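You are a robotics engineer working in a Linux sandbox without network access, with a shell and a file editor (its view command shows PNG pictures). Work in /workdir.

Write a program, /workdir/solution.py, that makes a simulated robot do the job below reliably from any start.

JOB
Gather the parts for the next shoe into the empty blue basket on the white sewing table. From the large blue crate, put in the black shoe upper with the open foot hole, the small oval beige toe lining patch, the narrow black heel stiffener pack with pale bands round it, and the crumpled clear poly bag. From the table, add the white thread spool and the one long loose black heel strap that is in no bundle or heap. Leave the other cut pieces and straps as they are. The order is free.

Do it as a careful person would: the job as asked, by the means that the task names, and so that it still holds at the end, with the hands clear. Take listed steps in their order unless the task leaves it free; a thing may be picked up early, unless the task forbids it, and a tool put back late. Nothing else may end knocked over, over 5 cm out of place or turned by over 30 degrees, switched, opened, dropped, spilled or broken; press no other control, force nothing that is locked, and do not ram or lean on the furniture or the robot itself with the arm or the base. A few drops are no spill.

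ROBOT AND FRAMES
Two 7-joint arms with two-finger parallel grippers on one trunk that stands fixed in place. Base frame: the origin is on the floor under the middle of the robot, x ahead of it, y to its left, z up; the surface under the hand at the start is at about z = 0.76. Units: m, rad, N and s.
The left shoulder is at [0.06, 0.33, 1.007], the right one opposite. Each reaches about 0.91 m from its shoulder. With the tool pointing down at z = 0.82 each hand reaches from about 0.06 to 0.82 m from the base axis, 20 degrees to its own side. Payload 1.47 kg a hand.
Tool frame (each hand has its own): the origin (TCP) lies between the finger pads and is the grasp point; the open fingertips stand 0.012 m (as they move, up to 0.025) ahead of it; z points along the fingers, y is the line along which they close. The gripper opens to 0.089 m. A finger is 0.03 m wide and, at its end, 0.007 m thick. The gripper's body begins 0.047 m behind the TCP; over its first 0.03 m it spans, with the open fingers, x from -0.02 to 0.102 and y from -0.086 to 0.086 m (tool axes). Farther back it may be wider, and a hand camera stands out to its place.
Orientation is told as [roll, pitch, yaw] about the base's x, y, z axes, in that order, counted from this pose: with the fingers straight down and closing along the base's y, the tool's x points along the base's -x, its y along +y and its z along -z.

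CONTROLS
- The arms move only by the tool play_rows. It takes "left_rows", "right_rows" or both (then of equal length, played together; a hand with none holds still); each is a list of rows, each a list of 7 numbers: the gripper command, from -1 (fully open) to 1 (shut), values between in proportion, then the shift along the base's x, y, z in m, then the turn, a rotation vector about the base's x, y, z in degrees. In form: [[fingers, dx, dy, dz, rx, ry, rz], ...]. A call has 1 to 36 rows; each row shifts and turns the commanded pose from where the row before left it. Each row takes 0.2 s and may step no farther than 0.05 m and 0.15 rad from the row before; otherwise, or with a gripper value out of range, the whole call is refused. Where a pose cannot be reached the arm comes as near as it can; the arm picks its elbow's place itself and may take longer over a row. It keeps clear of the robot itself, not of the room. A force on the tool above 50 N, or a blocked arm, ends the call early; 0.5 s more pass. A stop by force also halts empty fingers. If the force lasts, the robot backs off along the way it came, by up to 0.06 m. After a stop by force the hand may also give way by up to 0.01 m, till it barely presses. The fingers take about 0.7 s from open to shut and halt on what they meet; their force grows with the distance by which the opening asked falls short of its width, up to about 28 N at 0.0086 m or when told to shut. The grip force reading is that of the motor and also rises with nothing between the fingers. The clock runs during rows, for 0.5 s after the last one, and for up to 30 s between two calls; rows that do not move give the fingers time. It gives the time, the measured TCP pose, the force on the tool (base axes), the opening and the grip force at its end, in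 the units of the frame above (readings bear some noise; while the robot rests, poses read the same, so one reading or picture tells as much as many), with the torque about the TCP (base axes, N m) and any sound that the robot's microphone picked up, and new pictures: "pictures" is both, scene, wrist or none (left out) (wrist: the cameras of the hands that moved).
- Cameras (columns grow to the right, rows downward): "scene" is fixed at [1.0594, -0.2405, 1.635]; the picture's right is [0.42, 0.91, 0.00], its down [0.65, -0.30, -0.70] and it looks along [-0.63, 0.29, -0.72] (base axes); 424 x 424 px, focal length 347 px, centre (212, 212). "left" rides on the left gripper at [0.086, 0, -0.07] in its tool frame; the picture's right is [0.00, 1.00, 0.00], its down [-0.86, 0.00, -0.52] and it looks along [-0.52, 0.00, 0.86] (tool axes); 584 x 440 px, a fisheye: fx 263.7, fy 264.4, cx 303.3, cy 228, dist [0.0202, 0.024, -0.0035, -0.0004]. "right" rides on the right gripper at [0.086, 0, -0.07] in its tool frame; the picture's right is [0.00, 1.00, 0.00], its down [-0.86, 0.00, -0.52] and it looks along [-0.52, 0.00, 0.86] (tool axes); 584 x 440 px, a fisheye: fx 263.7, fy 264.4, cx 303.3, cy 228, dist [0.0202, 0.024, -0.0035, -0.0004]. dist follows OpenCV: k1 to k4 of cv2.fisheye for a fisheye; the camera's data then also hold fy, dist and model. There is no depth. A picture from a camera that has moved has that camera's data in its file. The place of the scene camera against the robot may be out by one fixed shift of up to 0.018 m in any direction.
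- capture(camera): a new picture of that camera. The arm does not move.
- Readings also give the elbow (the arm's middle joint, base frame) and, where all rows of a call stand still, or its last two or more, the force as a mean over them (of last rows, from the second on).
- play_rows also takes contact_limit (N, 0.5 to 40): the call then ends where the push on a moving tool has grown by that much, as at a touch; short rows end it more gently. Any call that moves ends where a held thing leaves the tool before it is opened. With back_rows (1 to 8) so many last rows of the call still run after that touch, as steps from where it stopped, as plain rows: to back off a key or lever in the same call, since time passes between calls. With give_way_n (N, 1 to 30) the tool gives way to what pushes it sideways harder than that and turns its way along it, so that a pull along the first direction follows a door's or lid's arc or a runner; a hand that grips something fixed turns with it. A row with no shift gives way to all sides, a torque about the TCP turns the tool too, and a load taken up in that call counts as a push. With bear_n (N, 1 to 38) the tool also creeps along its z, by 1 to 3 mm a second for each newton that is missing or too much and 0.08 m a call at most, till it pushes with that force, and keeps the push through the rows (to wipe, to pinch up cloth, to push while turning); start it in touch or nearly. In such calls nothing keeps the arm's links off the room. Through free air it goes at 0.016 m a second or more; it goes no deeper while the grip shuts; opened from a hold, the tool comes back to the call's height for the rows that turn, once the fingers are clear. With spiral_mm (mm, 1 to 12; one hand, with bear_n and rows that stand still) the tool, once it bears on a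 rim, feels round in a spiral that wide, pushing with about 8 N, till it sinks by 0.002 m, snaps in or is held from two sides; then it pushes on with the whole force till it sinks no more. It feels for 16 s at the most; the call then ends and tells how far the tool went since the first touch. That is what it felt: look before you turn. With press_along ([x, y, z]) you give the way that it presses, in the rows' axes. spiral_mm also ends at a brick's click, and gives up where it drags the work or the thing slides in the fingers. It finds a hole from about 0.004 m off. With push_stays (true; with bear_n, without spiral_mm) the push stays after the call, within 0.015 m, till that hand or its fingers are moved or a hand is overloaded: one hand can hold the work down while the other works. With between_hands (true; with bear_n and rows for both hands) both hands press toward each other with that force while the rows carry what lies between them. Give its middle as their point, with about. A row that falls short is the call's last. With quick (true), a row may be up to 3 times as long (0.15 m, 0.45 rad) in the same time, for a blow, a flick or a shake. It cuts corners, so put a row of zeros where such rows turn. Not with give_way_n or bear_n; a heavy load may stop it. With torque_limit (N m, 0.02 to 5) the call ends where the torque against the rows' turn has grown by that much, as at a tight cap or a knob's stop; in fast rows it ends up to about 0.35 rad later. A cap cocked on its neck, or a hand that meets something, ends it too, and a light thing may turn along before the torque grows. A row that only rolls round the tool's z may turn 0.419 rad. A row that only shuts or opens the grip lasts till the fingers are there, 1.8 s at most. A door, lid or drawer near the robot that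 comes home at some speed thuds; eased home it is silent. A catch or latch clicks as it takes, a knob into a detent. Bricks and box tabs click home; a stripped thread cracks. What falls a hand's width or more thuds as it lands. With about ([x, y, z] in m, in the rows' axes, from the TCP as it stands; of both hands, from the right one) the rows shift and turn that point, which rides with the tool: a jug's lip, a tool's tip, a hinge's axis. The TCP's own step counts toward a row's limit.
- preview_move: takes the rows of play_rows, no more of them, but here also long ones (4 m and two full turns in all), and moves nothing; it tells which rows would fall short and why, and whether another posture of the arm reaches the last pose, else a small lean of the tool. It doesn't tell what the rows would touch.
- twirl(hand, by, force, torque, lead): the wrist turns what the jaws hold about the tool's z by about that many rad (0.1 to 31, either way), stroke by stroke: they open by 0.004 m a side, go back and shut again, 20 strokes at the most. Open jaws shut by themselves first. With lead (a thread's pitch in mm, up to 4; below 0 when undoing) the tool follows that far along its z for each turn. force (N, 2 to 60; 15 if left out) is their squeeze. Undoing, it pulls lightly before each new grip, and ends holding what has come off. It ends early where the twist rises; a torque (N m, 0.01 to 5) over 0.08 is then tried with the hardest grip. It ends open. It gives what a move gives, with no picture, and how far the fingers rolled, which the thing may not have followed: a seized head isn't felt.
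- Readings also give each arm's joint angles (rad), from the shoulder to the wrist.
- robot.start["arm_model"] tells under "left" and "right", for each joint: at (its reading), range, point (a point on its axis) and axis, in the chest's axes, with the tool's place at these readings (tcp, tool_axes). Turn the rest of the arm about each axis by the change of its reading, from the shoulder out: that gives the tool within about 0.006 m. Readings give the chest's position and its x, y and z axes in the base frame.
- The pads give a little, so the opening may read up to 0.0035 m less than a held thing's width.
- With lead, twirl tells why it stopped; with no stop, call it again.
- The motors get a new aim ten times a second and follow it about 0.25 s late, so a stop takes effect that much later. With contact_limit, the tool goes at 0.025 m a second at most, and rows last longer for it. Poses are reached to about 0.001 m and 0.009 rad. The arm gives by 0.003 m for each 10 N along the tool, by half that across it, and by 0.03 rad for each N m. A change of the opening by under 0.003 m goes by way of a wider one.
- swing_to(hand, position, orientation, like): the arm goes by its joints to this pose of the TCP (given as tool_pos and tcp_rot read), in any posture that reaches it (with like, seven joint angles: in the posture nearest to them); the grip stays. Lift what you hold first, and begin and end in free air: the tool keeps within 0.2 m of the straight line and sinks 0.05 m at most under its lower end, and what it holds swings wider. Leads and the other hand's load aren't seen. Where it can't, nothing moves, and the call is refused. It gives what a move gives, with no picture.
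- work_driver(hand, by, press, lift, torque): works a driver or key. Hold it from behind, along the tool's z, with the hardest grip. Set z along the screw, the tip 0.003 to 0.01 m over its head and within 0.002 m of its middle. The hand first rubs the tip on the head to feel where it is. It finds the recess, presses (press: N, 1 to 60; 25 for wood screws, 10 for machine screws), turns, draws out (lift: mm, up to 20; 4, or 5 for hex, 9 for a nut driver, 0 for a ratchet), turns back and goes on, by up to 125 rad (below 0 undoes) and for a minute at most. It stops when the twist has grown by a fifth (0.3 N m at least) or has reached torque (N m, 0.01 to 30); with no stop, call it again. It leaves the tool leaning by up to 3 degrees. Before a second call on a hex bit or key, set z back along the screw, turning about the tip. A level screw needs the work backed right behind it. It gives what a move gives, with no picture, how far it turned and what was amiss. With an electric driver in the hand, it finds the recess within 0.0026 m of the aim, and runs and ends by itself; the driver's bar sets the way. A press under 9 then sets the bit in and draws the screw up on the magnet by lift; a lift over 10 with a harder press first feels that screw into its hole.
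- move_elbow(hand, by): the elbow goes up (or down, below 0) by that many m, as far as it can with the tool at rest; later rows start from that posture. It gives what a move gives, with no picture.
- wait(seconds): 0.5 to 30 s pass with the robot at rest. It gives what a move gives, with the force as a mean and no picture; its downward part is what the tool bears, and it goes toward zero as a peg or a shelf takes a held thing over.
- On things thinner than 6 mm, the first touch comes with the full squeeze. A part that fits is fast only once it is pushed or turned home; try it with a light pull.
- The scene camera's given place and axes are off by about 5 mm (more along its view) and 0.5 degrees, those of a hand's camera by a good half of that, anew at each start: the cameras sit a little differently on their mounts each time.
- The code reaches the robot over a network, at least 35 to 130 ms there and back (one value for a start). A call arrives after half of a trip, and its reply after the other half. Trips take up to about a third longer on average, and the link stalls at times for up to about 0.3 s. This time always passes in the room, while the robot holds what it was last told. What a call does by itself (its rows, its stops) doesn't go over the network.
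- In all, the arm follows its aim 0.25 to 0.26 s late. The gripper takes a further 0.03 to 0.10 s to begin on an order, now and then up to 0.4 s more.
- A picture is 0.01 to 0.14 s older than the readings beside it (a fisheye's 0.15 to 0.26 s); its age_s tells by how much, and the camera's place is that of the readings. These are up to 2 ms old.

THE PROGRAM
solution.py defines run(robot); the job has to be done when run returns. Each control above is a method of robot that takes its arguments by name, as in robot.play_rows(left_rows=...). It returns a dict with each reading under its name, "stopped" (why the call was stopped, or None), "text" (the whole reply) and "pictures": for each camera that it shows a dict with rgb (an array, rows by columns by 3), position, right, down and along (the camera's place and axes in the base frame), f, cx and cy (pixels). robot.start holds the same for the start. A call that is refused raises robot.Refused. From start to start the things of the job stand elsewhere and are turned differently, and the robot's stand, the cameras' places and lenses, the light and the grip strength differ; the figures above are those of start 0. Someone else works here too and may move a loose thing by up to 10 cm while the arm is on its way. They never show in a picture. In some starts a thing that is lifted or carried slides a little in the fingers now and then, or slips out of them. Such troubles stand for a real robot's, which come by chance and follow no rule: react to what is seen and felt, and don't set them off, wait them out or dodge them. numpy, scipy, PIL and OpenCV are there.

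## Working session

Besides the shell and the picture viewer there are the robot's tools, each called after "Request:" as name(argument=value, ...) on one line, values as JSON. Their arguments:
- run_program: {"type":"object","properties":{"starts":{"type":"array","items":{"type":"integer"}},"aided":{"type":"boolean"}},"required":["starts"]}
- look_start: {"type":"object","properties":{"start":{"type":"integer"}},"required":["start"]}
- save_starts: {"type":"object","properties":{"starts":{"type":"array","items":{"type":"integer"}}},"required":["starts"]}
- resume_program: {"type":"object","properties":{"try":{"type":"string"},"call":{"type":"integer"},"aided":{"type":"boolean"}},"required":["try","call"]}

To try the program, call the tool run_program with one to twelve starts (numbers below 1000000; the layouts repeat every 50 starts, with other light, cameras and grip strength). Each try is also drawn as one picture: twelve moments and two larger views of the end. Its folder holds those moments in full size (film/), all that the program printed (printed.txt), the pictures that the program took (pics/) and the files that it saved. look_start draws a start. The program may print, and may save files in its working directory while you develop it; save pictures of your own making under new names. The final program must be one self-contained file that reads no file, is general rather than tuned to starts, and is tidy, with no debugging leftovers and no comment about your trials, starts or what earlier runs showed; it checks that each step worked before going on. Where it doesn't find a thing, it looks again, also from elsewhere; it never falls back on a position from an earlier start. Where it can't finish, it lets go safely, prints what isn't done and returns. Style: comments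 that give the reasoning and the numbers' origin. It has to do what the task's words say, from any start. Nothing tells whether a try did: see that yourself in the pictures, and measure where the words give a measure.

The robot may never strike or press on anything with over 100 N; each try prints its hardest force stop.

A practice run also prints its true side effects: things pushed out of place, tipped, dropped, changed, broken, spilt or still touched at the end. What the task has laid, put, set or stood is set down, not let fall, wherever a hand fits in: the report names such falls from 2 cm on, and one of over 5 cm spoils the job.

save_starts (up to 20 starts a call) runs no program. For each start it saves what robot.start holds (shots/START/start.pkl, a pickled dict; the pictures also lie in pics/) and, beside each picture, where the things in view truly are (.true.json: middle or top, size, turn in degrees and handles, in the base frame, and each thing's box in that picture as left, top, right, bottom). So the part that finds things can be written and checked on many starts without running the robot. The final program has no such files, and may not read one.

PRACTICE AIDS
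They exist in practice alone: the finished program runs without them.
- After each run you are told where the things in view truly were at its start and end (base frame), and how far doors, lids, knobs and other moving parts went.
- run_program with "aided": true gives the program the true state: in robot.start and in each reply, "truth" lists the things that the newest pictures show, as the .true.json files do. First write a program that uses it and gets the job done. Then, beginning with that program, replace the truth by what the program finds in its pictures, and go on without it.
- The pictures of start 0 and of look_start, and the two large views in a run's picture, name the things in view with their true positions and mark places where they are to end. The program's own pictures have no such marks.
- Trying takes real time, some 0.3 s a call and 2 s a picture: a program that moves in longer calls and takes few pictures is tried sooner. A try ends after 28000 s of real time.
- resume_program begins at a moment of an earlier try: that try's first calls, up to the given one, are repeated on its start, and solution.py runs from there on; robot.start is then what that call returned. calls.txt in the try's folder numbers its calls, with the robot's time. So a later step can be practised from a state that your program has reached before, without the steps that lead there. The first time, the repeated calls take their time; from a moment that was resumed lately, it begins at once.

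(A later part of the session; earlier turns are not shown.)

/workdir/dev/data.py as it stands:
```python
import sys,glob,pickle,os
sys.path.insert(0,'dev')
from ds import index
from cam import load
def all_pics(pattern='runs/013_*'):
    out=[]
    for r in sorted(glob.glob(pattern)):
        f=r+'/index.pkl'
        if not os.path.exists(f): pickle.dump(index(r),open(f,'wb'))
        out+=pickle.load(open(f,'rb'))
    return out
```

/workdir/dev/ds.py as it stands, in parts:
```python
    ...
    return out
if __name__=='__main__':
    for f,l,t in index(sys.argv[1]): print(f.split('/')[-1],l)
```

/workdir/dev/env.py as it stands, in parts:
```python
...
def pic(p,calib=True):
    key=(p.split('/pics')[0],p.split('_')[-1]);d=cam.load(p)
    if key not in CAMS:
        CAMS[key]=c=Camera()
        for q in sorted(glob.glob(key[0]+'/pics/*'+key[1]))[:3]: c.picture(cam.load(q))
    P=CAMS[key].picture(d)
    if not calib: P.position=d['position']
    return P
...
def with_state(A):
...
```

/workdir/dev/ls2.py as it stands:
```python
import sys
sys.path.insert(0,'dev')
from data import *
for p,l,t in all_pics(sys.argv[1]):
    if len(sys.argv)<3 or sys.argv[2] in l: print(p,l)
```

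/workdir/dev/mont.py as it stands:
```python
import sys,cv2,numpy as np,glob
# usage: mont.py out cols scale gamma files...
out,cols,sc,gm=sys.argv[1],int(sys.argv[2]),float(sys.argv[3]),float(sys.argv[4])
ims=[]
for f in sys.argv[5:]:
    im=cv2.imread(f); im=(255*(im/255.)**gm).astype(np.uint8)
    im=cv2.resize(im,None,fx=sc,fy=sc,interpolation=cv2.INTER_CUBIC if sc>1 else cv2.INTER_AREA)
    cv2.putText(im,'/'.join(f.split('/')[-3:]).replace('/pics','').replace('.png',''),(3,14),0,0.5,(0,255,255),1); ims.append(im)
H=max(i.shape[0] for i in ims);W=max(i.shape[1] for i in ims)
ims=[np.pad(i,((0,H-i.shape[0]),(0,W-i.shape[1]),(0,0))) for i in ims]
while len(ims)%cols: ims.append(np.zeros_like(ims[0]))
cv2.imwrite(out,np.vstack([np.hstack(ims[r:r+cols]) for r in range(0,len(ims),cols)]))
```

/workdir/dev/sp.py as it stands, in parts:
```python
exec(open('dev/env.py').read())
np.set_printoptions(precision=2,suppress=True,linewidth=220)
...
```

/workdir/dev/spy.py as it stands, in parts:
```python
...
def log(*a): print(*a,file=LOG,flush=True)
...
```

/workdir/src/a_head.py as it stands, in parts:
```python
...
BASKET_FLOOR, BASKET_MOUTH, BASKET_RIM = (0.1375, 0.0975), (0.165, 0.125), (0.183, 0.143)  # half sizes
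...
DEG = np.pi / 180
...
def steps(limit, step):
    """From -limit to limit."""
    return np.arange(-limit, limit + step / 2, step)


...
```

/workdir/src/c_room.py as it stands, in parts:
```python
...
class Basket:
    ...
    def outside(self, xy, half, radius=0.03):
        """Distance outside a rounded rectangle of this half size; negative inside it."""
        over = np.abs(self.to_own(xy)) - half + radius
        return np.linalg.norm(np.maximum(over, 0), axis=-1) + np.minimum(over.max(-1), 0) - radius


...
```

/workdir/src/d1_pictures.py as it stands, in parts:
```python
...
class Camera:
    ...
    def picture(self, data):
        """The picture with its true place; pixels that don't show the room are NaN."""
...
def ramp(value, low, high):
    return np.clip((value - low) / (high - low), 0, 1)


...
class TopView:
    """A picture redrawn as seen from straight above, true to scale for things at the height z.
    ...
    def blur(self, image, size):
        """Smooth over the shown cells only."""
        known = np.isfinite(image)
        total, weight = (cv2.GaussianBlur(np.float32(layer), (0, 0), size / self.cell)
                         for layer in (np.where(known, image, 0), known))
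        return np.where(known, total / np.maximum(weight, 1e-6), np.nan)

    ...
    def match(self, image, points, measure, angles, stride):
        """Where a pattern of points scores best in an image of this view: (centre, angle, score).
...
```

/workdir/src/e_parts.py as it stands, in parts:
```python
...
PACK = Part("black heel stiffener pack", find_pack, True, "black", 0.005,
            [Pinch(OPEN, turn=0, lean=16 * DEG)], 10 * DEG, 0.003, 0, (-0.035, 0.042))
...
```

```bash
cd /workdir && sed -n '139,150p;166,176p;187,195p;208,215p;267,290p' runs/019_start58/log.txt | cut -c1-260; cat runs/019_start58/printed.txt
```

```text
92 218.2 play l 7  [0.674  0.3507 0.8283] [  -0.    0. -180.] F [0.2, -0.6, 0.4] gap 0.0885 0.0 q [ 0.6  0.8 -0.9  1.5  0.7  1.1 -0.4] 
93 219.0 play l 1 {'pictures': 'wrist'} [0.6735 0.3502 0.828 ] [  -0.    0. -180.] F [-0.2, 0.0, -0.8] gap 0.0885 0.1 q [ 0.6  0.8 -0.9  1.5  0.7  1.1 -0.4] 
   FIND black heel stiffener pack (array([0.6889, 0.346 ]), 1, 0.19, 0.066, 0.659, False) {'pack': [0.947]} true {'centre': [0.679, 0.347, 0.689], 'yaw': -90.0, 'tilt': 0}
94 221.3 play l 5  [0.6905 0.3458 0.7496] [  -0.    0. -179.] F [0.0, 0.9, 0.2] gap 0.0885 0.1 q [ 0.5  1.  -0.8  1.5  0.8  1.  -0.4] 
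95 222.0 play l 1  [0.6894 0.3525 0.7502] [  -0.    0. -179.] F [-0.6, 0.5, 0.4] gap 0.0885 0.1 q [ 0.5  1.  -0.8  1.5  0.8  1.  -0.4] 
96 223.7 play l 6 {'contact_limit': 3} [0.6891 0.3524 0.7325] [  -0.    0. -179.] F [0.0, 0.2, -0.1] gap 0.0885 0.0 q [ 0.5  1.  -0.8  1.5  0.8  1.  -0.4] stopped in row 5 (left hand): the force on the tool changed by as much as was asked; the c
97 230.6 play l 32 {'bear_n': 3} [0.6888 0.3713 0.7181] [   0.    0. -179.] F [-0.5, -1.9, 1.1] gap 0.0885 0.3 q [ 0.5  1.1 -0.7  1.4  0.8  1.  -0.5] 
98 231.4 play l 1 {'contact_limit': 4} [0.6883 0.3717 0.7162] [   0.    0. -179.] F [0.4, -1.6, 1.5] gap 0.0885 0.0 q [ 0.5  1.1 -0.7  1.4  0.8  1.  -0.5] 
99 232.9 play l 1  [0.6887 0.3723 0.7164] [   0.    0. -179.] F [0.0, -1.5, 3.8] gap 0.0651 19.7 q [ 0.5  1.1 -0.7  1.4  0.8  1.  -0.5] 
100 234.8 play l 6  [0.6828 0.3623 0.7745] [   0.    0. -179.] F [-0.7, -0.1, -3.7] gap 0.0651 19.6 q [ 0.5  0.9 -0.8  1.5  0.7  1.  -0.4] 
101 237.5 play l 6  [0.6523 0.3426 0.9472] [  -0.    0. -178.] F [-0.5, 0.2, -3.0] gap 0.0651 19.5 q [ 0.7  0.6 -1.   1.5  0.5  1.3 -0.3] 
   DROP black heel stiffener pack 0.41 [0.6522 0.341  0.949 ]
111 255.1 play l 8  [0.6448 0.3431 0.8292] [  -0.    0. -178.] F [-0.2, -0.8, 0.4] gap 0.0884 0.0 q [ 2.4 -0.8 -2.2  1.7 -0.7  1.   0.4] 
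112 255.9 play l 1 {'pictures': 'wrist'} [0.6448 0.3438 0.8293] [  -0.    0. -178.] F [-0.1, -0.3, -0.1] gap 0.0884 0.1 q [ 2.4 -0.8 -2.2  1.7 -0.7  1.   0.4] 
   FIND black heel stiffener pack (array([0.6461, 0.3417]), 1, 0.19, 0.066, 0.659, False) {'pack': [1.0]} true {'centre': [0.644, 0.342, 0.689], 'yaw': -90.0, 'tilt': 0}
113 258.1 play l 5  [0.6439 0.3408 0.7493] [  -0.    0. -179.] F [-0.1, -0.1, 1.0] gap 0.0884 0.0 q [ 2.4 -0.9 -2.3  1.7 -0.8  0.9  0.5] 
114 258.9 play l 1  [0.6446 0.3468 0.7493] [  -0.    0. -179.] F [-0.5, -0.1, -0.8] gap 0.0884 0.0 q [ 2.4 -0.9 -2.3  1.7 -0.8  0.9  0.5] 
115 260.3 play l 6 {'contact_limit': 3} [0.6442 0.3467 0.7354] [   0.    0. -179.] F [0.0, 0.8, 1.6] gap 0.0884 0.2 q [ 2.5 -0.9 -2.3  1.7 -0.8  0.9  0.5] stopped in row 5 (left hand): the force on the tool changed by as much as was asked; the c
116 267.3 play l 32 {'bear_n': 3} [0.6447 0.364  0.7307] [   0.    0. -179.] F [-1.2, -1.0, 2.4] gap 0.0889 1.7 q [ 2.4 -0.9 -2.3  1.7 -0.8  0.9  0.4] 
117 268.3 play l 3 {'contact_limit': 4} [0.645  0.3647 0.731 ] [   0.    0. -180.] F [0.1, 0.3, 1.1] gap 0.0883 0.1 q [ 2.4 -0.9 -2.3  1.7 -0.8  0.9  0.4] stopped in row 2 (left hand): the force on the tool changed by as much as was asked; the c
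== recover recover black heel stiffener pack
118 269.0 play l 1  [0.6451 0.3645 0.7311] [   0.    0. -180.] F [0.4, 0.5, 0.7] gap 0.0883 0.1 q [ 2.4 -0.9 -2.3  1.7 -0.8  0.9  0.4] 
119 271.6 play l 10  [0.645  0.3665 0.9588] [  -0.    0. -179.] F [0.2, 0.0, 0.0] gap 0.0883 0.0 q [ 2.3 -0.6 -2.1  1.5 -0.6  1.3  0.3] 
125 283.4 play l 1 {'pictures': 'wrist'} [0.6506 0.3434 0.8287] [  -1.   -0. -179.] F [0.0, 0.4, 0.4] gap 0.0883 0.0 q [ 2.4 -0.8 -2.2  1.6 -0.8  1.1  0.4] 
   FIND black heel stiffener pack (array([0.646 , 0.3415]), 2, 0.19, 0.066, 0.659, False) {'pack': [0.949]} true {'centre': [0.644, 0.342, 0.689], 'yaw': -90.0, 'tilt': 0}
126 285.7 play l 5  [0.6461 0.3414 0.7495] [  -1.   -0. -178.] F [0.1, 0.3, 0.3] gap 0.0883 0.1 q [ 2.4 -0.9 -2.3  1.7 -0.9  1.   0.5] 
127 286.4 play l 1  [0.6468 0.3471 0.7494] [  -1.   -0. -178.] F [-0.7, -0.3, 0.3] gap 0.0883 0.0 q [ 2.4 -0.9 -2.3  1.7 -0.9  1.   0.5] 
128 288.0 play l 6 {'contact_limit': 3} [0.6465 0.3466 0.7358] [  -0.    0. -178.] F [-0.5, 1.0, 1.7] gap 0.0883 0.2 q [ 2.4 -1.  -2.3  1.7 -0.9  0.9  0.5] stopped in row 5 (left hand): the force on the tool changed by as much as was asked; the c
129 294.9 play l 32 {'bear_n': 3} [0.6459 0.3646 0.7312] [  -0.    0. -178.] F [0.1, -2.1, 3.0] gap 0.089 1.0 q [ 2.4 -1.  -2.3  1.7 -0.9  0.9  0.5] 
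130 295.9 play l 4 {'contact_limit': 4} [0.6454 0.3665 0.7311] [   0.    0. -179.] F [0.3, 0.2, 1.4] gap 0.0886 1.3 q [ 2.4 -1.  -2.3  1.7 -0.9  0.9  0.5] stopped in row 2 (left hand): the force on the tool changed by as much as was asked; the c
== recover recover black heel stiffener pack
131 296.7 play l 1  [0.6453 0.3665 0.7314] [  -0.    0. -178.] F [-0.4, 1.2, 1.2] gap 0.0886 0.2 q [ 2.4 -1.  -2.3  1.7 -0.9  0.9  0.5] 
   FIND black heel stiffener pack (array([0.6459, 0.3421]), 2, 0.19, 0.066, 0.659, False) {'pack': [0.95]} true {'centre': [0.644, 0.343, 0.689], 'yaw': -90.0, 'tilt': 0}
139 313.4 play l 5  [0.6456 0.3413 0.7502] [  -0.    0. -178.] F [-0.1, 0.5, 0.2] gap 0.0886 0.1 q [ 2.4 -1.  -2.2  1.7 -0.9  1.   0.6] 
140 314.4 play l 1  [0.6469 0.3465 0.7507] [  -0.    0. -178.] F [-0.1, -0.2, -0.4] gap 0.0886 0.1 q [ 2.4 -1.  -2.2  1.7 -0.9  1.   0.5] 
141 316.0 play l 6 {'contact_limit': 3} [0.6463 0.3484 0.7339] [  -0.    0. -178.] F [-0.2, 1.9, 0.3] gap 0.0879 0.1 q [ 2.4 -1.  -2.3  1.7 -0.9  1.   0.5] stopped in row 5 (left hand): the force on the tool changed by as much as was asked; the c
142 322.9 play l 32 {'bear_n': 3} [0.6463 0.3654 0.7313] [  -0.    0. -178.] F [0.0, -1.5, 2.8] gap 0.0889 1.4 q [ 2.4 -1.  -2.3  1.7 -0.9  1.   0.5] 
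143 323.9 play l 4 {'contact_limit': 4} [0.647  0.3667 0.7312] [  -0.    0. -178.] F [-1.7, 0.7, 2.9] gap 0.0889 0.9 q [ 2.4 -1.  -2.3  1.7 -0.9  1.   0.5] stopped in row 2 (left hand): the force on the tool changed by as much as was asked; the c
== recover recover black heel stiffener pack
144 324.7 play l 1  [0.647  0.3667 0.7313] [  -0.    0. -178.] F [-1.1, 0.1, 2.3] gap 0.0889 0.7 q [ 2.4 -1.  -2.3  1.7 -0.9  1.   0.5] 
171 396.1 play l 1 {'pictures': 'wrist'} [0.6364 0.3441 0.8275] [   0.   -8. -178.] F [-0.4, -0.2, -0.4] gap 0.0891 0.2 q [ 0.7  1.  -1.1  1.5  0.9  1.4 -0.5] 
   FIND black heel stiffener pack (array([0.6546, 0.3421]), 1, 0.19, 0.066, 0.659, False) {'pack': [0.931]} true {'centre': [0.644, 0.343, 0.689], 'yaw': -90.0, 'tilt': 0}
172 398.2 play l 5  [0.6551 0.3439 0.746 ] [   0.   -8. -178.] F [1.1, 1.3, 0.5] gap 0.0891 0.0 q [ 0.7  1.1 -1.   1.4  0.9  1.3 -0.5] 
173 399.1 play l 1  [0.6552 0.349  0.7463] [   0.   -8. -178.] F [0.7, -0.9, -0.4] gap 0.0891 0.0 q [ 0.6  1.1 -1.   1.4  0.9  1.3 -0.5] 
174 400.4 play l 6 {'contact_limit': 3} [0.6551 0.3484 0.737 ] [   0.   -8. -178.] F [-0.2, 0.3, 0.8] gap 0.0891 0.3 q [ 0.6  1.1 -1.   1.4  0.9  1.2 -0.5] stopped in row 4 (left hand): the force on the tool changed by as much as was asked; the c
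175 407.4 play l 32 {'bear_n': 3} [0.6528 0.3674 0.7243] [   0.   -8. -178.] F [-0.5, -2.1, 2.1] gap 0.0891 0.4 q [ 0.6  1.2 -1.   1.4  1.   1.2 -0.5] 
176 408.4 play l 2 {'contact_limit': 4} [0.6526 0.3675 0.7152] [   0.   -8. -178.] F [-0.5, -1.0, 0.0] gap 0.0891 0.7 q [ 0.6  1.2 -1.   1.4  1.   1.2 -0.5] 
177 410.1 play l 1  [0.6532 0.3661 0.7167] [   0.   -8. -178.] F [2.5, -1.5, 1.4] gap 0.0656 19.9 q [ 0.6  1.2 -1.   1.4  1.   1.2 -0.5] 
178 411.8 play l 5  [0.6512 0.3677 0.7772] [   0.   -8. -179.] F [-0.1, -0.1, -3.9] gap 0.0656 19.3 q [ 0.6  1.1 -1.   1.5  0.9  1.3 -0.5] 
179 415.4 play l 15  [0.3355 0.1272 0.9467] [  0.  -8. 169.] F [-0.5, -0.1, -3.8] gap 0.0656 19.4 q [ 2.4  0.9 -2.   2.3  0.7  1.5 -0.3] 
== watch_basket watch
180 416.2 play r 1 {'pictures': 'wrist'} [ 0.3134 -0.3409  1.2346] [ -0. -31.  83.] F [-0.3, 0.3, 0.3] gap 0.0887 0.0 q [-1.9 -0.8  0.5  1.7  0.8  2.5  0.7] 
   BASKET [0.3645 0.084 ] 169.1 {'watch': 0.41} true {'centre': [0.364, 0.086, 0.813], 'yaw': -12.0, 'tilt': 0} {'black': 0.0084, 'beige': 0.0028, 'pale': 0.0079}
181 418.1 play l 4  [0.3368 0.1254 0.8561] [  0.  -8. 169.] F [-0.1, 0.3, -2.4] gap 0.0656 19.5 q [ 2.3  0.9 -1.8  2.5  0.9  1.3 -0.3] 
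182 420.5 play l 10 {'contact_limit': 4} [0.3354 0.1247 0.8234] [  0.  -8. 169.] F [-0.4, -0.4, -2.4] gap 0.0656 19.9 q [ 2.2  0.9 -1.7  2.5  1.   1.2 -0.3] stopped in row 9 (left hand): the force on the tool changed by as much as was asked; the c
183 422.0 play l 4  [0.3355 0.1246 0.8234] [  0.  -8. 169.] F [0.0, 0.1, 0.3] gap 0.0801 0.1 q [ 2.2  0.9 -1.7  2.5  1.   1.2 -0.3] 
184 423.8 play l 6  [0.3352 0.126  0.8982] [  0.  -8. 169.] F [-0.1, 0.1, 0.2] gap 0.0801 0.1 q [ 2.3  0.9 -1.9  2.4  0.8  1.4 -0.3] 
== look_in_basket check
185 426.6 play l 11  [0.3304 0.1117 1.0316] [  0.  21. 141.] F [0.3, 0.4, -0.6] gap 0.0886 0.1 q [ 2.7  1.1 -2.4  2.5  0.9  1.3 -0.7] 
186 427.4 play l 1 {'pictures': 'wrist'} [0.3305 0.1116 1.0314] [  0.  21. 141.] F [0.1, -0.1, 0.9] gap 0.0886 0.0 q [ 2.7  1.1 -2.4  2.5  0.9  1.3 -0.7] 
   BASKET [0.3638 0.0846] 169.2 {'basket': 0.58} true {'centre': [0.364, 0.086, 0.813], 'yaw': -12.0, 'tilt': 0} {'black': 0.0226, 'beige': 0.0027, 'pale': 0.0079}
white thread spool: dropped on purpose
black heel stiffener pack: dropped on purpose
black heel stiffener pack: a finger met something on the way down
black heel stiffener pack: a finger met something on the way down
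black heel stiffener pack: a finger met something on the way down
All six parts are in the basket.
wall 1025
```

```bash
cd /workdir && python3 dev/ls2.py runs/019_start58 "close black"; cat runs/019_start67/printed.txt; grep -v "FIND\|BASKET" runs/019_start67/log.txt | awk '{print}' | sed -e 's/F \[.*\] gap/gap/' | cut -c1-200 | sed -n 40,130p
```

```text
runs/019_start58/pics/120_left.png close black heel stiffener pack
runs/019_start58/pics/141_left.png close black heel stiffener pack
runs/019_start58/pics/156_left.png close black heel stiffener pack
runs/019_start58/pics/170_left.png close black heel stiffener pack
runs/019_start58/pics/208_left.png close black heel stiffener pack
white thread spool: it was not found
black heel stiffener pack: dropped on purpose
black heel stiffener pack: a pose was out of reach
black heel stiffener pack: a pose was out of reach
black heel stiffener pack: no arm can take it from there to the basket
black heel stiffener pack: no arm can take it from there to the basket
white thread spool: dropped on purpose
white thread spool: a finger met something on the way down
white thread spool: a finger met something on the way down
white thread spool: a finger met something on the way down
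black heel stiffener pack: no arm can take it from there to the basket
black heel stiffener pack: no arm can take it from there to the basket
black heel stiffener pack: no arm can take it from there to the basket
black heel stiffener pack: no arm can take it from there to the basket
Not seen in the basket: white thread spool, black heel stiffener pack
wall 1181
30 70.6 play l 6  [ 0.3457 -0.2834  0.8713] [  -0.    0. -105.] gap 0.0595 0.0 q [ 1.4  0.9 -0.5  1.1  0.4  1.3  2.3] 
== look_in_basket check
31 76.8 play l 27  [ 0.3434 -0.2097  1.0336] [ -0.  22. 118.] gap 0.0891 0.1 q [ 1.3  0.2 -0.2  1.8  0.   0.8 -0. ] 
32 77.7 play l 1 {'pictures': 'wrist'} [ 0.3437 -0.2097  1.0341] [  0.  22. 118.] gap 0.0891 0.1 q [ 1.3  0.2 -0.2  1.8  0.   0.8 -0. ] 
== approach close toe lining patch
== search search toe lining patch
33 82.3 play l 17  [0.6494 0.3551 0.9958] [  0.  10. 180.] gap 0.0891 0.1 q [ 0.6  0.3 -0.8  1.7  0.3  1.  -0.2] 
34 83.2 play l 1 {'pictures': 'wrist'} [0.649  0.3544 0.9957] [   0.   10. -180.] gap 0.0891 0.2 q [ 0.6  0.3 -0.8  1.7  0.3  1.  -0.2] 
35 88.8 play l 19  [0.681  0.2438 0.8331] [ -1.   0. -90.] gap 0.0891 0.1 q [ 0.7  0.9 -0.8  1.4  0.6  1.1  1.4] 
36 89.6 play l 1 {'pictures': 'wrist'} [0.6807 0.244  0.8322] [ -1.   0. -90.] gap 0.0891 0.0 q [ 0.7  0.9 -0.8  1.4  0.6  1.1  1.4] 
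37 92.1 play l 5  [0.6777 0.2436 0.7569] [ -1.   0. -90.] gap 0.0697 0.0 q [ 0.7  1.  -0.8  1.5  0.7  1.   1.3] 
38 93.9 play l 7 {'contact_limit': 3} [0.6773 0.2435 0.7384] [ -1.   0. -90.] gap 0.0701 0.3 q [ 0.7  1.  -0.7  1.5  0.7  1.   1.3] stopped in row 6 (left hand): the force on the tool changed by as mu
39 97.3 play l 6 {'bear_n': 7} [0.6789 0.2436 0.7453] [ -1.   0. -90.] gap 0.0141 26.7 q [ 0.7  1.  -0.7  1.5  0.7  1.   1.3] 
40 99.1 play l 5  [0.6775 0.2441 0.8006] [ -1.   0. -90.] gap 0.0141 26.9 q [ 0.7  0.9 -0.8  1.5  0.7  1.1  1.3] 
41 104.3 play l 22  [ 0.3818 -0.2955  1.0111] [   7.   -9. -105.] gap 0.0141 26.5 q [ 1.4  0.8 -0.7  0.9  0.5  1.4  2.2] 
== watch_basket watch
42 105.2 play r 1 {'pictures': 'wrist'} [ 0.3167 -0.5656  1.2228] [  0. -25.  81.] gap 0.0887 0.0 q [-1.6 -0.1  0.5  1.4  0.4  2.2  0.8] 
43 108.2 play l 8  [ 0.3832 -0.2956  0.821 ] [  -1.    0. -105.] gap 0.0141 26.3 q [ 1.3  1.1 -0.6  0.8  0.6  1.3  2.2] 
44 110.4 play l 10 {'contact_limit': 4} [ 0.3831 -0.2954  0.7926] [  -1.    0. -105.] gap 0.0141 26.4 q [ 1.3  1.2 -0.6  0.8  0.6  1.3  2.2] stopped in row 8 (left hand): the force on the tool changed
45 111.2 play l 1  [ 0.3828 -0.2954  0.7942] [  -1.    0. -105.] gap 0.0141 26.7 q [ 1.3  1.2 -0.6  0.8  0.6  1.3  2.2] 
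46 113.1 play l 4  [ 0.3829 -0.2954  0.7947] [  -1.    0. -105.] gap 0.0596 0.2 q [ 1.3  1.2 -0.6  0.8  0.6  1.3  2.2] 
47 114.9 play l 6  [ 0.3832 -0.2955  0.8705] [   0.   -1. -105.] gap 0.0596 0.0 q [ 1.3  1.  -0.6  0.8  0.5  1.4  2.2] 
== look_in_basket check
48 120.8 play l 26  [ 0.3424 -0.2079  1.0327] [ -0.  22. 118.] gap 0.0888 0.0 q [ 1.4  0.2 -0.4  1.8  0.1  0.8 -0.1] 
49 121.6 play l 1 {'pictures': 'wrist'} [ 0.3423 -0.208   1.0328] [ -0.  22. 118.] gap 0.0888 0.1 q [ 1.4  0.2 -0.4  1.8  0.1  0.8 -0.1] 
== approach close shoe upper
== search search shoe upper
50 126.2 play l 17  [0.6488 0.3553 0.9957] [ -0.  10. 180.] gap 0.0888 0.0 q [ 0.7  0.4 -0.9  1.7  0.4  1.1 -0.3] 
51 127.0 play l 1 {'pictures': 'wrist'} [0.6484 0.3555 0.9956] [ -0.  10. 180.] gap 0.0888 0.1 q [ 0.7  0.4 -0.9  1.7  0.4  1.1 -0.3] 
52 131.8 play l 15  [0.5675 0.4472 0.8009] [  -0.    0. -116.] gap 0.0888 0.1 q [ 0.6  0.6 -1.   2.   0.7  0.9  0.4] 
53 132.6 play l 1 {'pictures': 'wrist'} [0.5676 0.4471 0.8012] [  -0.    0. -116.] gap 0.0888 0.1 q [ 0.6  0.6 -1.   2.   0.7  0.9  0.4] 
54 134.8 play l 4  [0.5664 0.4425 0.7284] [  -0.    0. -120.] gap 0.0547 0.1 q [ 0.5  0.8 -0.8  2.   0.8  0.7  0.3] 
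55 137.8 play l 13 {'contact_limit': 3} [0.5673 0.4423 0.6811] [  -0.    0. -120.] gap 0.0547 0.1 q [ 0.5  0.9 -0.7  1.9  0.9  0.7  0.2] stopped in row 12 (left hand): the force on the tool changed by
56 140.0 play l 6 {'bear_n': 2} [0.5667 0.442  0.6838] [   0.    0. -120.] gap 0.0017 24.8 q [ 0.5  0.9 -0.7  2.   0.9  0.7  0.2] 
57 141.9 play l 5  [0.5667 0.442  0.7431] [  -0.    0. -120.] gap 0.0017 28.0 q [ 0.6  0.7 -0.8  2.   0.8  0.8  0.3] 
58 150.1 play l 36  [ 0.4332 -0.0386  1.0621] [-5.  2. 50.] gap 0.0017 27.9 q [ 1.7  0.1 -1.   1.7  0.2  1.3 -1.6] 
59 153.5 play l 13  [ 0.3702 -0.2627  1.0622] [ -5.  -7. -29.] gap 0.0017 28.1 q [ 1.4  0.7 -0.6  0.9  0.4  1.5 -2.7] 
== watch_basket watch
60 154.3 play r 1 {'pictures': 'wrist'} [ 0.3167 -0.5656  1.2228] [  0. -25.  81.] gap 0.0887 0.0 q [-1.6 -0.1  0.5  1.4  0.4  2.2  0.8] 
61 157.6 play l 10  [ 0.3711 -0.2636  0.8232] [ -0.   0. -29.] gap 0.0017 27.4 q [ 1.4  0.9 -0.5  1.2  0.4  1.1 -2.8] 
62 160.0 play l 10 {'contact_limit': 4} [ 0.3703 -0.2626  0.7901] [ -0.   0. -29.] gap 0.0017 28.3 q [ 1.4  1.  -0.5  1.2  0.5  1.1 -2.8] stopped in row 9 (left hand): the force on the tool changed by
63 160.9 play l 1  [ 0.3699 -0.2623  0.7933] [ -0.   0. -29.] gap 0.0017 28.2 q [ 1.4  1.  -0.5  1.2  0.5  1.1 -2.8] 
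64 162.7 play l 4  [ 0.37   -0.2623  0.7932] [ -0.   0. -29.] gap 0.055 0.1 q [ 1.4  1.  -0.5  1.2  0.5  1.1 -2.8] 
65 164.6 play l 6  [ 0.3694 -0.262   0.8676] [ -0.   0. -29.] gap 0.055 0.0 q [ 1.4  0.9 -0.5  1.2  0.4  1.2 -2.8] 
== look_in_basket check
66 170.8 play l 28  [ 0.3424 -0.2109  1.0323] [  0.  22. 118.] gap 0.0888 0.1 q [ 2.1  0.4 -1.2  1.8  0.6  0.9 -0.3] 
67 171.7 play l 1 {'pictures': 'wrist'} [ 0.3427 -0.2109  1.0323] [  0.  22. 118.] gap 0.0888 0.1 q [ 2.1  0.4 -1.2  1.8  0.6  0.9 -0.3] 
== approach close black heel stiffener pack
== search search black heel stiffener pack
68 176.1 play l 17  [0.6512 0.3537 0.9953] [   0.   10. -180.] gap 0.0888 0.0 q [ 2.2 -0.4 -2.1  1.7 -0.4  1.1  0.2] 
69 176.9 play l 1 {'pictures': 'wrist'} [0.651  0.3538 0.9951] [   0.   10. -180.] gap 0.0888 0.0 q [ 2.2 -0.4 -2.1  1.7 -0.4  1.1  0.2] 
70 180.0 play l 7  [0.6868 0.2467 0.828 ] [  -0.    0. -180.] gap 0.0888 0.0 q [ 2.7 -0.9 -2.3  1.4 -0.7  1.1  0.5] 
71 180.9 play l 1 {'pictures': 'wrist'} [0.6864 0.2464 0.8278] [   0.    0. -180.] gap 0.0888 0.1 q [ 2.7 -0.9 -2.3  1.4 -0.7  1.1  0.5] 
72 183.2 play l 5  [0.689  0.2453 0.7465] [   0.    0. -179.] gap 0.0888 0.0 q [ 2.7 -1.  -2.4  1.4 -0.8  1.   0.5] 
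73 184.2 play l 1  [0.6891 0.251  0.7474] [   0.    0. -179.] gap 0.0888 0.1 q [ 2.7 -1.  -2.4  1.4 -0.8  1.   0.5] 
74 185.8 play l 6 {'contact_limit': 3} [0.6886 0.2516 0.732 ] [   0.    0. -179.] gap 0.0888 0.2 q [ 2.8 -1.  -2.4  1.4 -0.7  1.   0.5] stopped in row 5 (left hand): the force on the tool changed by a
75 192.9 play l 32 {'bear_n': 3} [0.6887 0.2693 0.7193] [   0.    0. -179.] gap 0.0888 0.9 q [ 2.7 -1.  -2.4  1.4 -0.8  0.9  0.5] 
76 194.1 play l 1 {'contact_limit': 4} [0.689  0.2699 0.7165] [   0.   -0. -179.] gap 0.0888 0.6 q [ 2.7 -1.1 -2.4  1.4 -0.8  0.9  0.5] stopped in row 1 (left hand): the force on the tool changed by a
77 195.8 play l 1  [0.6894 0.269  0.7195] [   0.    0. -179.] gap 0.0649 27.6 q [ 2.7 -1.  -2.4  1.4 -0.8  0.9  0.5] 
78 197.6 play l 5  [0.6882 0.27   0.7769] [  -0.   -0. -179.] gap 0.0649 27.8 q [ 2.7 -1.  -2.4  1.4 -0.7  1.   0.5] 
79 200.3 play l 10  [0.5723 0.1119 0.9504] [  0.   0. 177.] gap 0.0649 27.3 q [ 2.7 -0.5 -2.1  1.7 -0.5  1.2  0.7] 
   DROP black heel stiffener pack 0.5 [0.5726 0.1111 0.9495]
80 201.4 play l 1  [0.5727 0.1111 0.9506] [  0.   0. 177.] gap 0.0874 0.1 q [ 2.7 -0.5 -2.1  1.7 -0.5  1.2  0.7] 
81 202.6 play l 3  [0.5726 0.1112 0.9503] [  0.   0. 177.] gap 0.0874 0.1 q [ 2.7 -0.5 -2.1  1.7 -0.5  1.2  0.7] 
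82 204.0 play l 1  [0.5726 0.1111 0.9504] [  0.   0. 177.] gap 0.0 22.0 q [ 2.7 -0.5 -2.1  1.7 -0.5  1.2  0.7] 
== recover recover black heel stiffener pack
83 205.5 play l 1  [0.5726 0.1112 0.9504] [  0.   0. 177.] gap 0.0888 0.1 q [ 2.7 -0.5 -2.1  1.7 -0.5  1.2  0.7] 
84 206.3 play l 1  [0.5722 0.1113 0.9611] [  0.   0. 177.] gap 0.0888 0.0 q [ 2.7 -0.5 -2.1  1.7 -0.5  1.3  0.7] 
== look_in_basket check
85 210.0 play l 12  [ 0.342  -0.2081  1.0346] [ -0.  22. 117.] gap 0.0888 0.0 q [ 3.1 -0.7 -1.6  1.7 -0.9  1.1  0.5] 
86 211.0 play l 1 {'pictures': 'wrist'} [ 0.3428 -0.2072  1.0345] [ -0.  22. 118.] gap 0.0888 0.1 q [ 3.1 -0.7 -1.6  1.7 -0.9  1.1  0.5] 
== approach close black heel stiffener pack
== search search black heel stiffener pack
87 215.5 play l 17  [0.6493 0.3547 0.9951] [  -0.   10. -180.] gap 0.0888 0.0 q [ 2.  -0.8 -1.6  1.6 -0.9  1.3  0.5] 
88 216.3 play l 1 {'pictures': 'wrist'} [0.6489 0.355  0.9949] [  -0.   10. -180.] gap 0.0888 0.2 q [ 2.  -0.8 -1.6  1.6 -0.9  1.3  0.5] 
89 220.2 play l 8  [0.5721 0.1076 0.9306] [ -0.  -0. 179.] gap 0.0888 0.2 q [ 2.6 -0.8 -1.8  1.7 -0.8  1.4  0.9] 
90 221.0 play l 1 {'pictures': 'wrist'} [0.5721 0.1078 0.9307] [ -0.   0. 179.] gap 0.0888 0.0 q [ 2.6 -0.8 -1.8  1.7 -0.8  1.4  0.9] 
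91 223.5 play l 5  [0.5609 0.1077 0.8491] [ -0.  -0. 179.] gap 0.0888 0.1 q [ 2.6 -0.9 -1.9  1.8 -0.9  1.2  1. ] 
92 225.6 play l 7 {'contact_limit': 4} [0.5614 0.1079 0.8173] [ -0.  -0. 179.] gap 0.0888 0.0 q [ 2.6 -0.9 -1.9  1.8 -1.   1.1  1. ] 
93 227.3 play l 1  [0.5612 0.1084 0.8176] [ -0.  -0. 179.] gap 0.0655 28.0 q [ 2.6 -0.9 -1.9  1.8 -1.   1.2  1. ] 
94 229.1 play l 5  [0.5616 0.1083 0.8774] [ -0.  -0. 179.] gap 0.0652 27.2 q [ 2.5 -0.9 -1.8  1.8 -0.9  1.3  1. ] 
95 232.1 play l 12  [ 0.4012 -0.1165  0.9477] [ -0.   0. 168.] gap 0.0652 27.4 q [ 3.1 -1.  -1.6  1.6 -1.   1.5  1.3] 
== recover recover black heel stiffener pack
96 233.2 play l 16  [ 0.4004 -0.1145  0.9816] [  0.   0. 168.] gap 0.0652 26.8 q [ 3.1 -0.9 -1.6  1.6 -0.9  1.5  1.2] 
97 234.2 play l 1  [ 0.4009 -0.115   0.9813] [  0.   0. 168.] gap 0.0887 0.0 q [ 3.1 -0.9 -1.6  1.6 -0.9  1.5  1.2] 
== look_in_basket check
98 235.0 play l 1  [ 0.4017 -0.1137  0.9918] [  0.   0. 168.] gap 0.0887 0.2 q [ 3.1 -0.9 -1.6  1.5 -0.9  1.5  1.2] 
== approach close black heel stiffener pack
== search search black heel stiffener pack
99 236.0 play l 1  [ 0.4028 -0.1132  1.0013] [  1.   0. 169.] gap 0.0887 0.0 q [ 3.1 -0.8 -1.6  1.5 -0.8  1.5  1.2] 
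100 240.3 swin l 0  [0.4097 0.3451 1.0801] [  -0.   -0. -178.] gap 0.0887 0.1 q [-0.  -0.4  0.   2.1 -0.   1.4  0. ] 
```

```bash
cd /workdir && python3 dev/mont.py viz/m.png 2 1.0 0.6 runs/019_start56/pics/120_left.png runs/019_start66/pics/139_left.png runs/019_start58/pics/141_left.png runs/019_start58/pics/120_left.png; for s in 56 57 61 62 64 66 67; do echo == $s; grep "FIND black\|DROP black" runs/019_start$s/log.txt | cut -c1-250 | sed -e 's/black heel stiffener pack//; s/array//' | sed -n 3,7p; done
```

```text
== 56
   DROP  0.62 [0.5246 0.1478 0.949 ]
   FIND  None {'pack': [0.147, 0.158]} true {'centre': [0.595, 0.309, 0.692], 'yaw': 127.0, 'tilt': 90}
   FIND  None {'pack': [0.062, 0.263]} true {'centre': [0.595, 0.309, 0.692], 'yaw': 127.0, 'tilt': 90}
   FIND  None {'pack': [0.1, 0.295]} true {'centre': [0.595, 0.309, 0.692], 'yaw': 127.0, 'tilt': 90}
   FIND  None {'pack': [0.042, 0.273]} true {'centre': [0.595, 0.309, 0.692], 'yaw': 127.0, 'tilt': 90}
== 57
   DROP  0.85 [ 0.4589 -0.0718  0.95  ]
   FIND  None {'pack': [0.12, 0.425]} true {'centre': [0.495, -0.012, 0.842], 'yaw': 136.0, 'tilt': 36}
   FIND  (([ 0.4647, -0.0082]), 29, 0.19, 0.066, 0.76, False) {'pack': [0.078, 0.79]} true {'centre': [0.495, -0.012, 0.842], 'yaw': 136.0, 'tilt': 36}
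   FIND  (([0.5362, 0.0263]), 35, 0.19, 0.066, 0.76, False) {'pack': [0.552]} true {'centre': [0.495, -0.012, 0.842], 'yaw': 136.0, 'tilt': 36}
   FIND  (([0.5114, 0.0093]), 35, 0.19, 0.066, 0.76, False) {'pack': [0.008, 0.638]} true {'centre': [0.495, -0.012, 0.842], 'yaw': 136.0, 'tilt': 36}
== 61
   DROP  0.46 [0.6035 0.1303 0.949 ]
   FIND  (([0.6597, 0.2788]), 160, 0.19, 0.066, 0.659, False) {'pack': [1.0]} true {'centre': [0.66, 0.277, 0.689], 'yaw': 69.0, 'tilt': 180}
   FIND  (([0.663 , 0.2766]), 159, 0.19, 0.066, 0.659, False) {'pack': [1.0]} true {'centre': [0.66, 0.277, 0.689], 'yaw': 69.0, 'tilt': 180}
   FIND  None {'pack': [0.106, 0.226]} true {'centre': [0.32, -0.196, 0.794], 'yaw': -3.0, 'tilt': 180}
   FIND  None {'pack': [0.092, 0.098]} true {'centre': [0.32, -0.196, 0.794], 'yaw': -3.0, 'tilt': 180}
== 62
   DROP  0.33 [0.6661 0.2972 0.95  ]
   FIND  (([0.6568, 0.3002]), 176, 0.19, 0.066, 0.659, False) {'pack': [0.966]} true {'centre': [0.657, 0.299, 0.689], 'yaw': -95.0, 'tilt': 0}
   FIND  (([0.6573, 0.2984]), 176, 0.19, 0.066, 0.659, False) {'pack': [0.989]} true {'centre': [0.657, 0.299, 0.689], 'yaw': -95.0, 'tilt': 0}
   FIND  None {'pack': [0.086, 0.169]} true {'centre': [0.333, -0.025, 0.795], 'yaw': 168.0, 'tilt': 2}
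   FIND  None {'pack': [0.118, 0.079]} true {'centre': [0.333, -0.025, 0.795], 'yaw': 168.0, 'tilt': 2}
== 64
   DROP  0.66 [0.5348 0.1557 0.9496]
   FIND  (([0.5256, 0.1618]), 133, 0.19, 0.066, 0.76, False) {'pack': [0.146, 0.623]} true {'centre': [0.534, 0.158, 0.79], 'yaw': -138.0, 'tilt': 0}
   FIND  (([0.5455, 0.1427]), 133, 0.19, 0.066, 0.76, False) {'pack': [0.07, 0.821]} true {'centre': [0.534, 0.158, 0.79], 'yaw': -138.0, 'tilt': 0}
   FIND  None {'pack': [0.091, 0.34]} true {'centre': [0.374, -0.037, 0.794], 'yaw': 156.0, 'tilt': 0}
   FIND  None {'pack': [0.104, 0.114]} true {'centre': [0.374, -0.037, 0.794], 'yaw': 156.0, 'tilt': 0}
== 66
   DROP  0.73 [0.4554 0.0637 0.9521]
   FIND  None {'pack': [0.137, 0.08]} true {'centre': [0.544, 0.287, 0.724], 'yaw': 90.0, 'tilt': 102}
   FIND  None {'pack': [0.391, 0.236]} true {'centre': [0.544, 0.287, 0.724], 'yaw': 90.0, 'tilt': 102}
   FIND  None {'pack': [0.109, 0.316]} true {'centre': [0.544, 0.287, 0.724], 'yaw': 90.0, 'tilt': 102}
   FIND  (([0.2276, 0.2411]), 98, 0.19, 0.066, 0.76, False) {'pack': [0.067, 0.211]} true {'centre': [0.544, 0.287, 0.724], 'yaw': 90.0, 'tilt': 102}
== 67
   DROP  0.5 [0.5726 0.1111 0.9495]
   FIND  (([0.574 , 0.1069]), -1, 0.19, 0.066, 0.76, False) {'pack': [0.118, 0.78]} true {'centre': [0.562, 0.11, 0.79], 'yaw': -93.0, 'tilt': 0}
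   FIND  (([0.5622, 0.1077]), -1, 0.19, 0.066, 0.76, False) {'pack': [0.071, 0.711]} true {'centre': [0.562, 0.11, 0.79], 'yaw': -93.0, 'tilt': 0}
   FIND  None {'pack': [0.123, 0.134]} true {'centre': [0.411, -0.051, 0.793], 'yaw': -104.0, 'tilt': 90}
   FIND  (([ 0.4188, -0.0544]), 170, 0.19, 0.066, 0.76, False) {'pack': [0.093, 0.2]} true {'centre': [0.411, -0.051, 0.793], 'yaw': -104.0, 'tilt': 90}
```

View /workdir/viz/m.png

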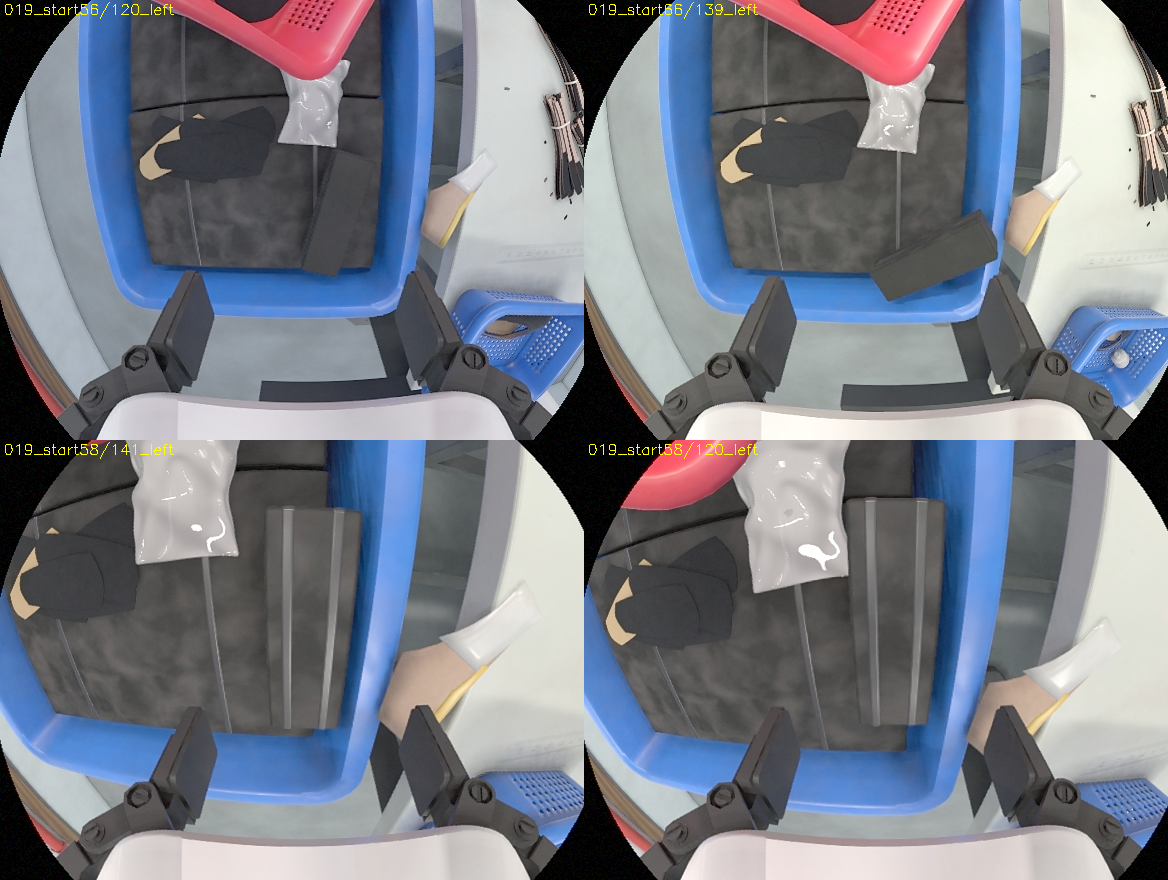

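```bash
cd /workdir && cat > dev/blk.py <<'EOF'
exec(open('dev/env.py').read())
np.set_printoptions(precision=3,suppress=True,linewidth=200)
def rect(half,grow):
    a,b=half[0]+grow,half[1]+grow
    return [(u,s*b) for s in(-1,1) for u in steps(0.08,0.01)]+[(s*a,v) for s in(-1,1) for v in steps(0.018,0.006)]
def block(picture,room,near,reach,zs=(0.725,0.755,0.79,0.825)):
    pat=np.array([rect((0.095,0.03),g) for g in(-0.018,-0.005,0.004)])
    def measure(core,inner,outer):
        m=core.mean(-1,keepdims=True)
        off=[ramp(np.abs(x-m),0.03,0.12) for x in(core,inner,outer)]
        return (off[2]-off[1]-off[0])*(m<np.log(0.3*picture.white+8))
    out=[]
    for z in zs:
        view=TopView(picture,near,reach,z)
        tone=view.blur(np.log(view.light+8),0.002)
        out.append((*view.match(tone,pat,measure,np.arange(0,180,4)*DEG,0.004),z))
    return out
if __name__=='__main__':
  A=with_state(sum((all_pics(p) for p in sys.argv[1:]),[]))
  for p,l,T,room,now in A:
    if 'scene' in p or not(l.endswith('pack') or l=='sweep'): continue
    t=T[PACK.name];c=np.array(t['centre']);inside=room.basket.outside(c[:2],BASKET_RIM)<0
    if not inside and not 60<t['tilt']<120: continue
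    P=pic(p);t0=time.time();r=block(P,room,P.position[:2]-(0.08,0),0.42);b=max(r,key=lambda x:x[2])
    print(p[9:].replace('/pics',''),l[:6],'in' if inside else (c,t['tilt']),PACK.name in now,np.array([x[2] for x in r]),b[0],round(b[1]/DEG),'err %.3f'%np.linalg.norm(b[0]-c[:2]),'%.1fs'%(time.time()-t0))
EOF
python3 dev/blk.py runs/019_start56 runs/019_start66 runs/019_start67 runs/019_start61
```

```text
start56/120_left.png search (array([0.595, 0.309, 0.692]), 90) True [0.707 0.433 0.491 0.36 ] [0.598 0.308] 166 err 0.003 11.1s
start56/122_left.png search (array([0.595, 0.309, 0.692]), 90) True [0.822 0.514 0.142 0.   ] [0.596 0.309] 166 err 0.001 10.7s
start56/125_left.png search (array([0.595, 0.309, 0.692]), 90) True [0.7   0.353 0.195 0.   ] [0.593 0.308] 165 err 0.003 11.0s
start56/128_left.png search (array([0.595, 0.309, 0.692]), 90) True [0.348 0.281 0.255 0.362] [0.11  0.159] 67 err 0.508 10.3s
start56/130_left.png search (array([0.595, 0.309, 0.692]), 90) True [0.72  0.65  0.603 0.332] [0.6   0.308] 166 err 0.005 11.1s
start56/133_left.png search (array([0.595, 0.309, 0.692]), 90) True [0.    0.    0.034 0.3  ] [ 0.123 -0.234] 17 err 0.720 11.4s
start56/211_left.png sweep (array([0.592, 0.297, 0.692]), 90) True [0.854 0.415 0.146 0.232] [0.594 0.296] 160 err 0.002 12.2s
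start56/214_left.png sweep (array([0.592, 0.297, 0.692]), 90) True [0.802 0.401 0.419 0.211] [0.591 0.297] 160 err 0.001 11.1s
start66/139_left.png search (array([0.544, 0.287, 0.724]), 102) True [0.679 0.625 0.173 0.121] [0.537 0.284] 120 err 0.007 10.5s
start66/142_left.png search (array([0.544, 0.287, 0.724]), 102) True [0.253 0.112 0.134 0.037] [0.54  0.314] 131 err 0.027 9.9s
start66/144_left.png search (array([0.544, 0.287, 0.724]), 102) True [0.558 0.285 0.202 0.069] [0.545 0.298] 128 err 0.011 9.3s
start66/147_left.png search (array([0.544, 0.287, 0.724]), 102) True [0.563 0.328 0.366 0.336] [0.168 0.289] 91 err 0.376 8.8s
start66/149_left.png close  (array([0.544, 0.287, 0.724]), 102) True [0.406 0.327 0.259 0.107] [-0.123  0.296] 90 err 0.667 8.0s
start66/157_left.png search (array([0.544, 0.287, 0.724]), 102) True [0.673 0.617 0.188 0.127] [0.537 0.285] 121 err 0.007 7.3s
start66/159_left.png search (array([0.544, 0.287, 0.724]), 102) True [0.241 0.093 0.141 0.028] [0.541 0.313] 132 err 0.026 7.5s
start66/162_left.png search (array([0.544, 0.287, 0.724]), 102) True [0.575 0.259 0.228 0.023] [0.545 0.298] 128 err 0.011 7.1s
start66/164_left.png search (array([0.544, 0.287, 0.724]), 102) True [0.591 0.337 0.355 0.364] [0.168 0.296] 91 err 0.376 7.0s
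start66/167_left.png close  (array([0.544, 0.287, 0.724]), 102) True [0.345 0.321 0.251 0.16 ] [-0.122  0.295] 88 err 0.666 6.9s
start66/174_left.png search (array([0.544, 0.287, 0.724]), 102) True [0.667 0.588 0.111 0.166] [0.537 0.285] 121 err 0.007 7.5s
start66/176_left.png search (array([0.544, 0.287, 0.724]), 102) True [0.223 0.075 0.039 0.   ] [0.541 0.313] 132 err 0.026 7.7s
start66/179_left.png search (array([0.544, 0.287, 0.724]), 102) True [0.605 0.273 0.207 0.044] [0.546 0.298] 127 err 0.011 7.6s
start66/181_left.png search (array([0.544, 0.287, 0.724]), 102) True [0.607 0.346 0.338 0.371] [0.168 0.294] 91 err 0.376 7.6s
start66/184_left.png search (array([0.544, 0.287, 0.724]), 102) True [0.376 0.358 0.644 0.394] [0.253 0.324] 89 err 0.293 7.5s
start66/186_left.png search (array([0.544, 0.287, 0.724]), 102) True [0.    0.    0.076 0.   ] [ 0.174 -0.393] 8 err 0.774 7.0s
start66/211_left.png sweep (array([0.536, 0.285, 0.725]), 101) True [0.196 0.124 0.144 0.09 ] [0.547 0.306] 141 err 0.024 6.8s
start66/213_left.png sweep (array([0.536, 0.285, 0.725]), 101) True [0.687 0.602 0.191 0.061] [0.529 0.283] 116 err 0.008 6.6s
start67/132_left.png search (array([ 0.411, -0.051,  0.793]), 90) True [0.115 0.118 0.118 0.216] [0.656 0.311] -2 err 0.437 6.9s
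start67/134_left.png search (array([ 0.411, -0.051,  0.793]), 90) True [0.484 0.619 0.757 0.204] [ 0.381 -0.065] 167 err 0.033 6.9s
start67/140_left.png search (array([ 0.411, -0.051,  0.793]), 90) True [0.176 0.131 0.141 0.223] [0.657 0.311] -1 err 0.438 7.1s
start67/142_left.png search (array([ 0.411, -0.051,  0.793]), 90) True [0.472 0.626 0.768 0.275] [ 0.382 -0.065] 167 err 0.032 6.7s
start67/168_left.png sweep (array([ 0.411, -0.051,  0.793]), 90) True [0.475 0.624 0.673 0.178] [ 0.386 -0.063] 165 err 0.028 6.8s
start67/170_left.png sweep (array([ 0.411, -0.051,  0.793]), 90) True [0.188 0.125 0.133 0.336] [0.656 0.311] 179 err 0.438 6.6s
start67/226_left.png search (array([ 0.411, -0.051,  0.793]), 90) True [0.227 0.124 0.125 0.363] [0.656 0.312] -1 err 0.438 7.4s
start67/228_left.png search (array([ 0.411, -0.051,  0.793]), 90) True [0.468 0.631 0.769 0.317] [ 0.38  -0.063] 167 err 0.033 7.8s
start67/233_left.png search (array([ 0.411, -0.051,  0.793]), 90) True [0.19  0.132 0.133 0.351] [0.657 0.312] 179 err 0.438 7.7s
start67/236_left.png search (array([ 0.411, -0.051,  0.793]), 90) True [0.479 0.639 0.772 0.322] [ 0.379 -0.062] 165 err 0.034 7.7s
start67/241_left.png search (array([ 0.411, -0.051,  0.793]), 90) True [0.19  0.145 0.128 0.349] [0.658 0.311] -1 err 0.438 7.8s
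start67/243_left.png search (array([ 0.411, -0.051,  0.793]), 90) True [0.48  0.617 0.779 0.315] [ 0.384 -0.063] 165 err 0.030 7.0s
start67/249_left.png search (array([ 0.411, -0.051,  0.793]), 90) True [0.209 0.148 0.127 0.358] [0.656 0.312] 178 err 0.438 7.4s
start67/251_left.png search (array([ 0.411, -0.051,  0.793]), 90) True [0.481 0.637 0.775 0.324] [ 0.38  -0.064] 167 err 0.033 7.1s
start61/188_left.png sweep in True [0.06 0.   0.   0.  ] [0.591 0.182] 3 err 0.465 7.3s
start61/190_left.png sweep in True [0.086 0.158 0.195 0.308] [0.655 0.265] 179 err 0.570 7.3s
```

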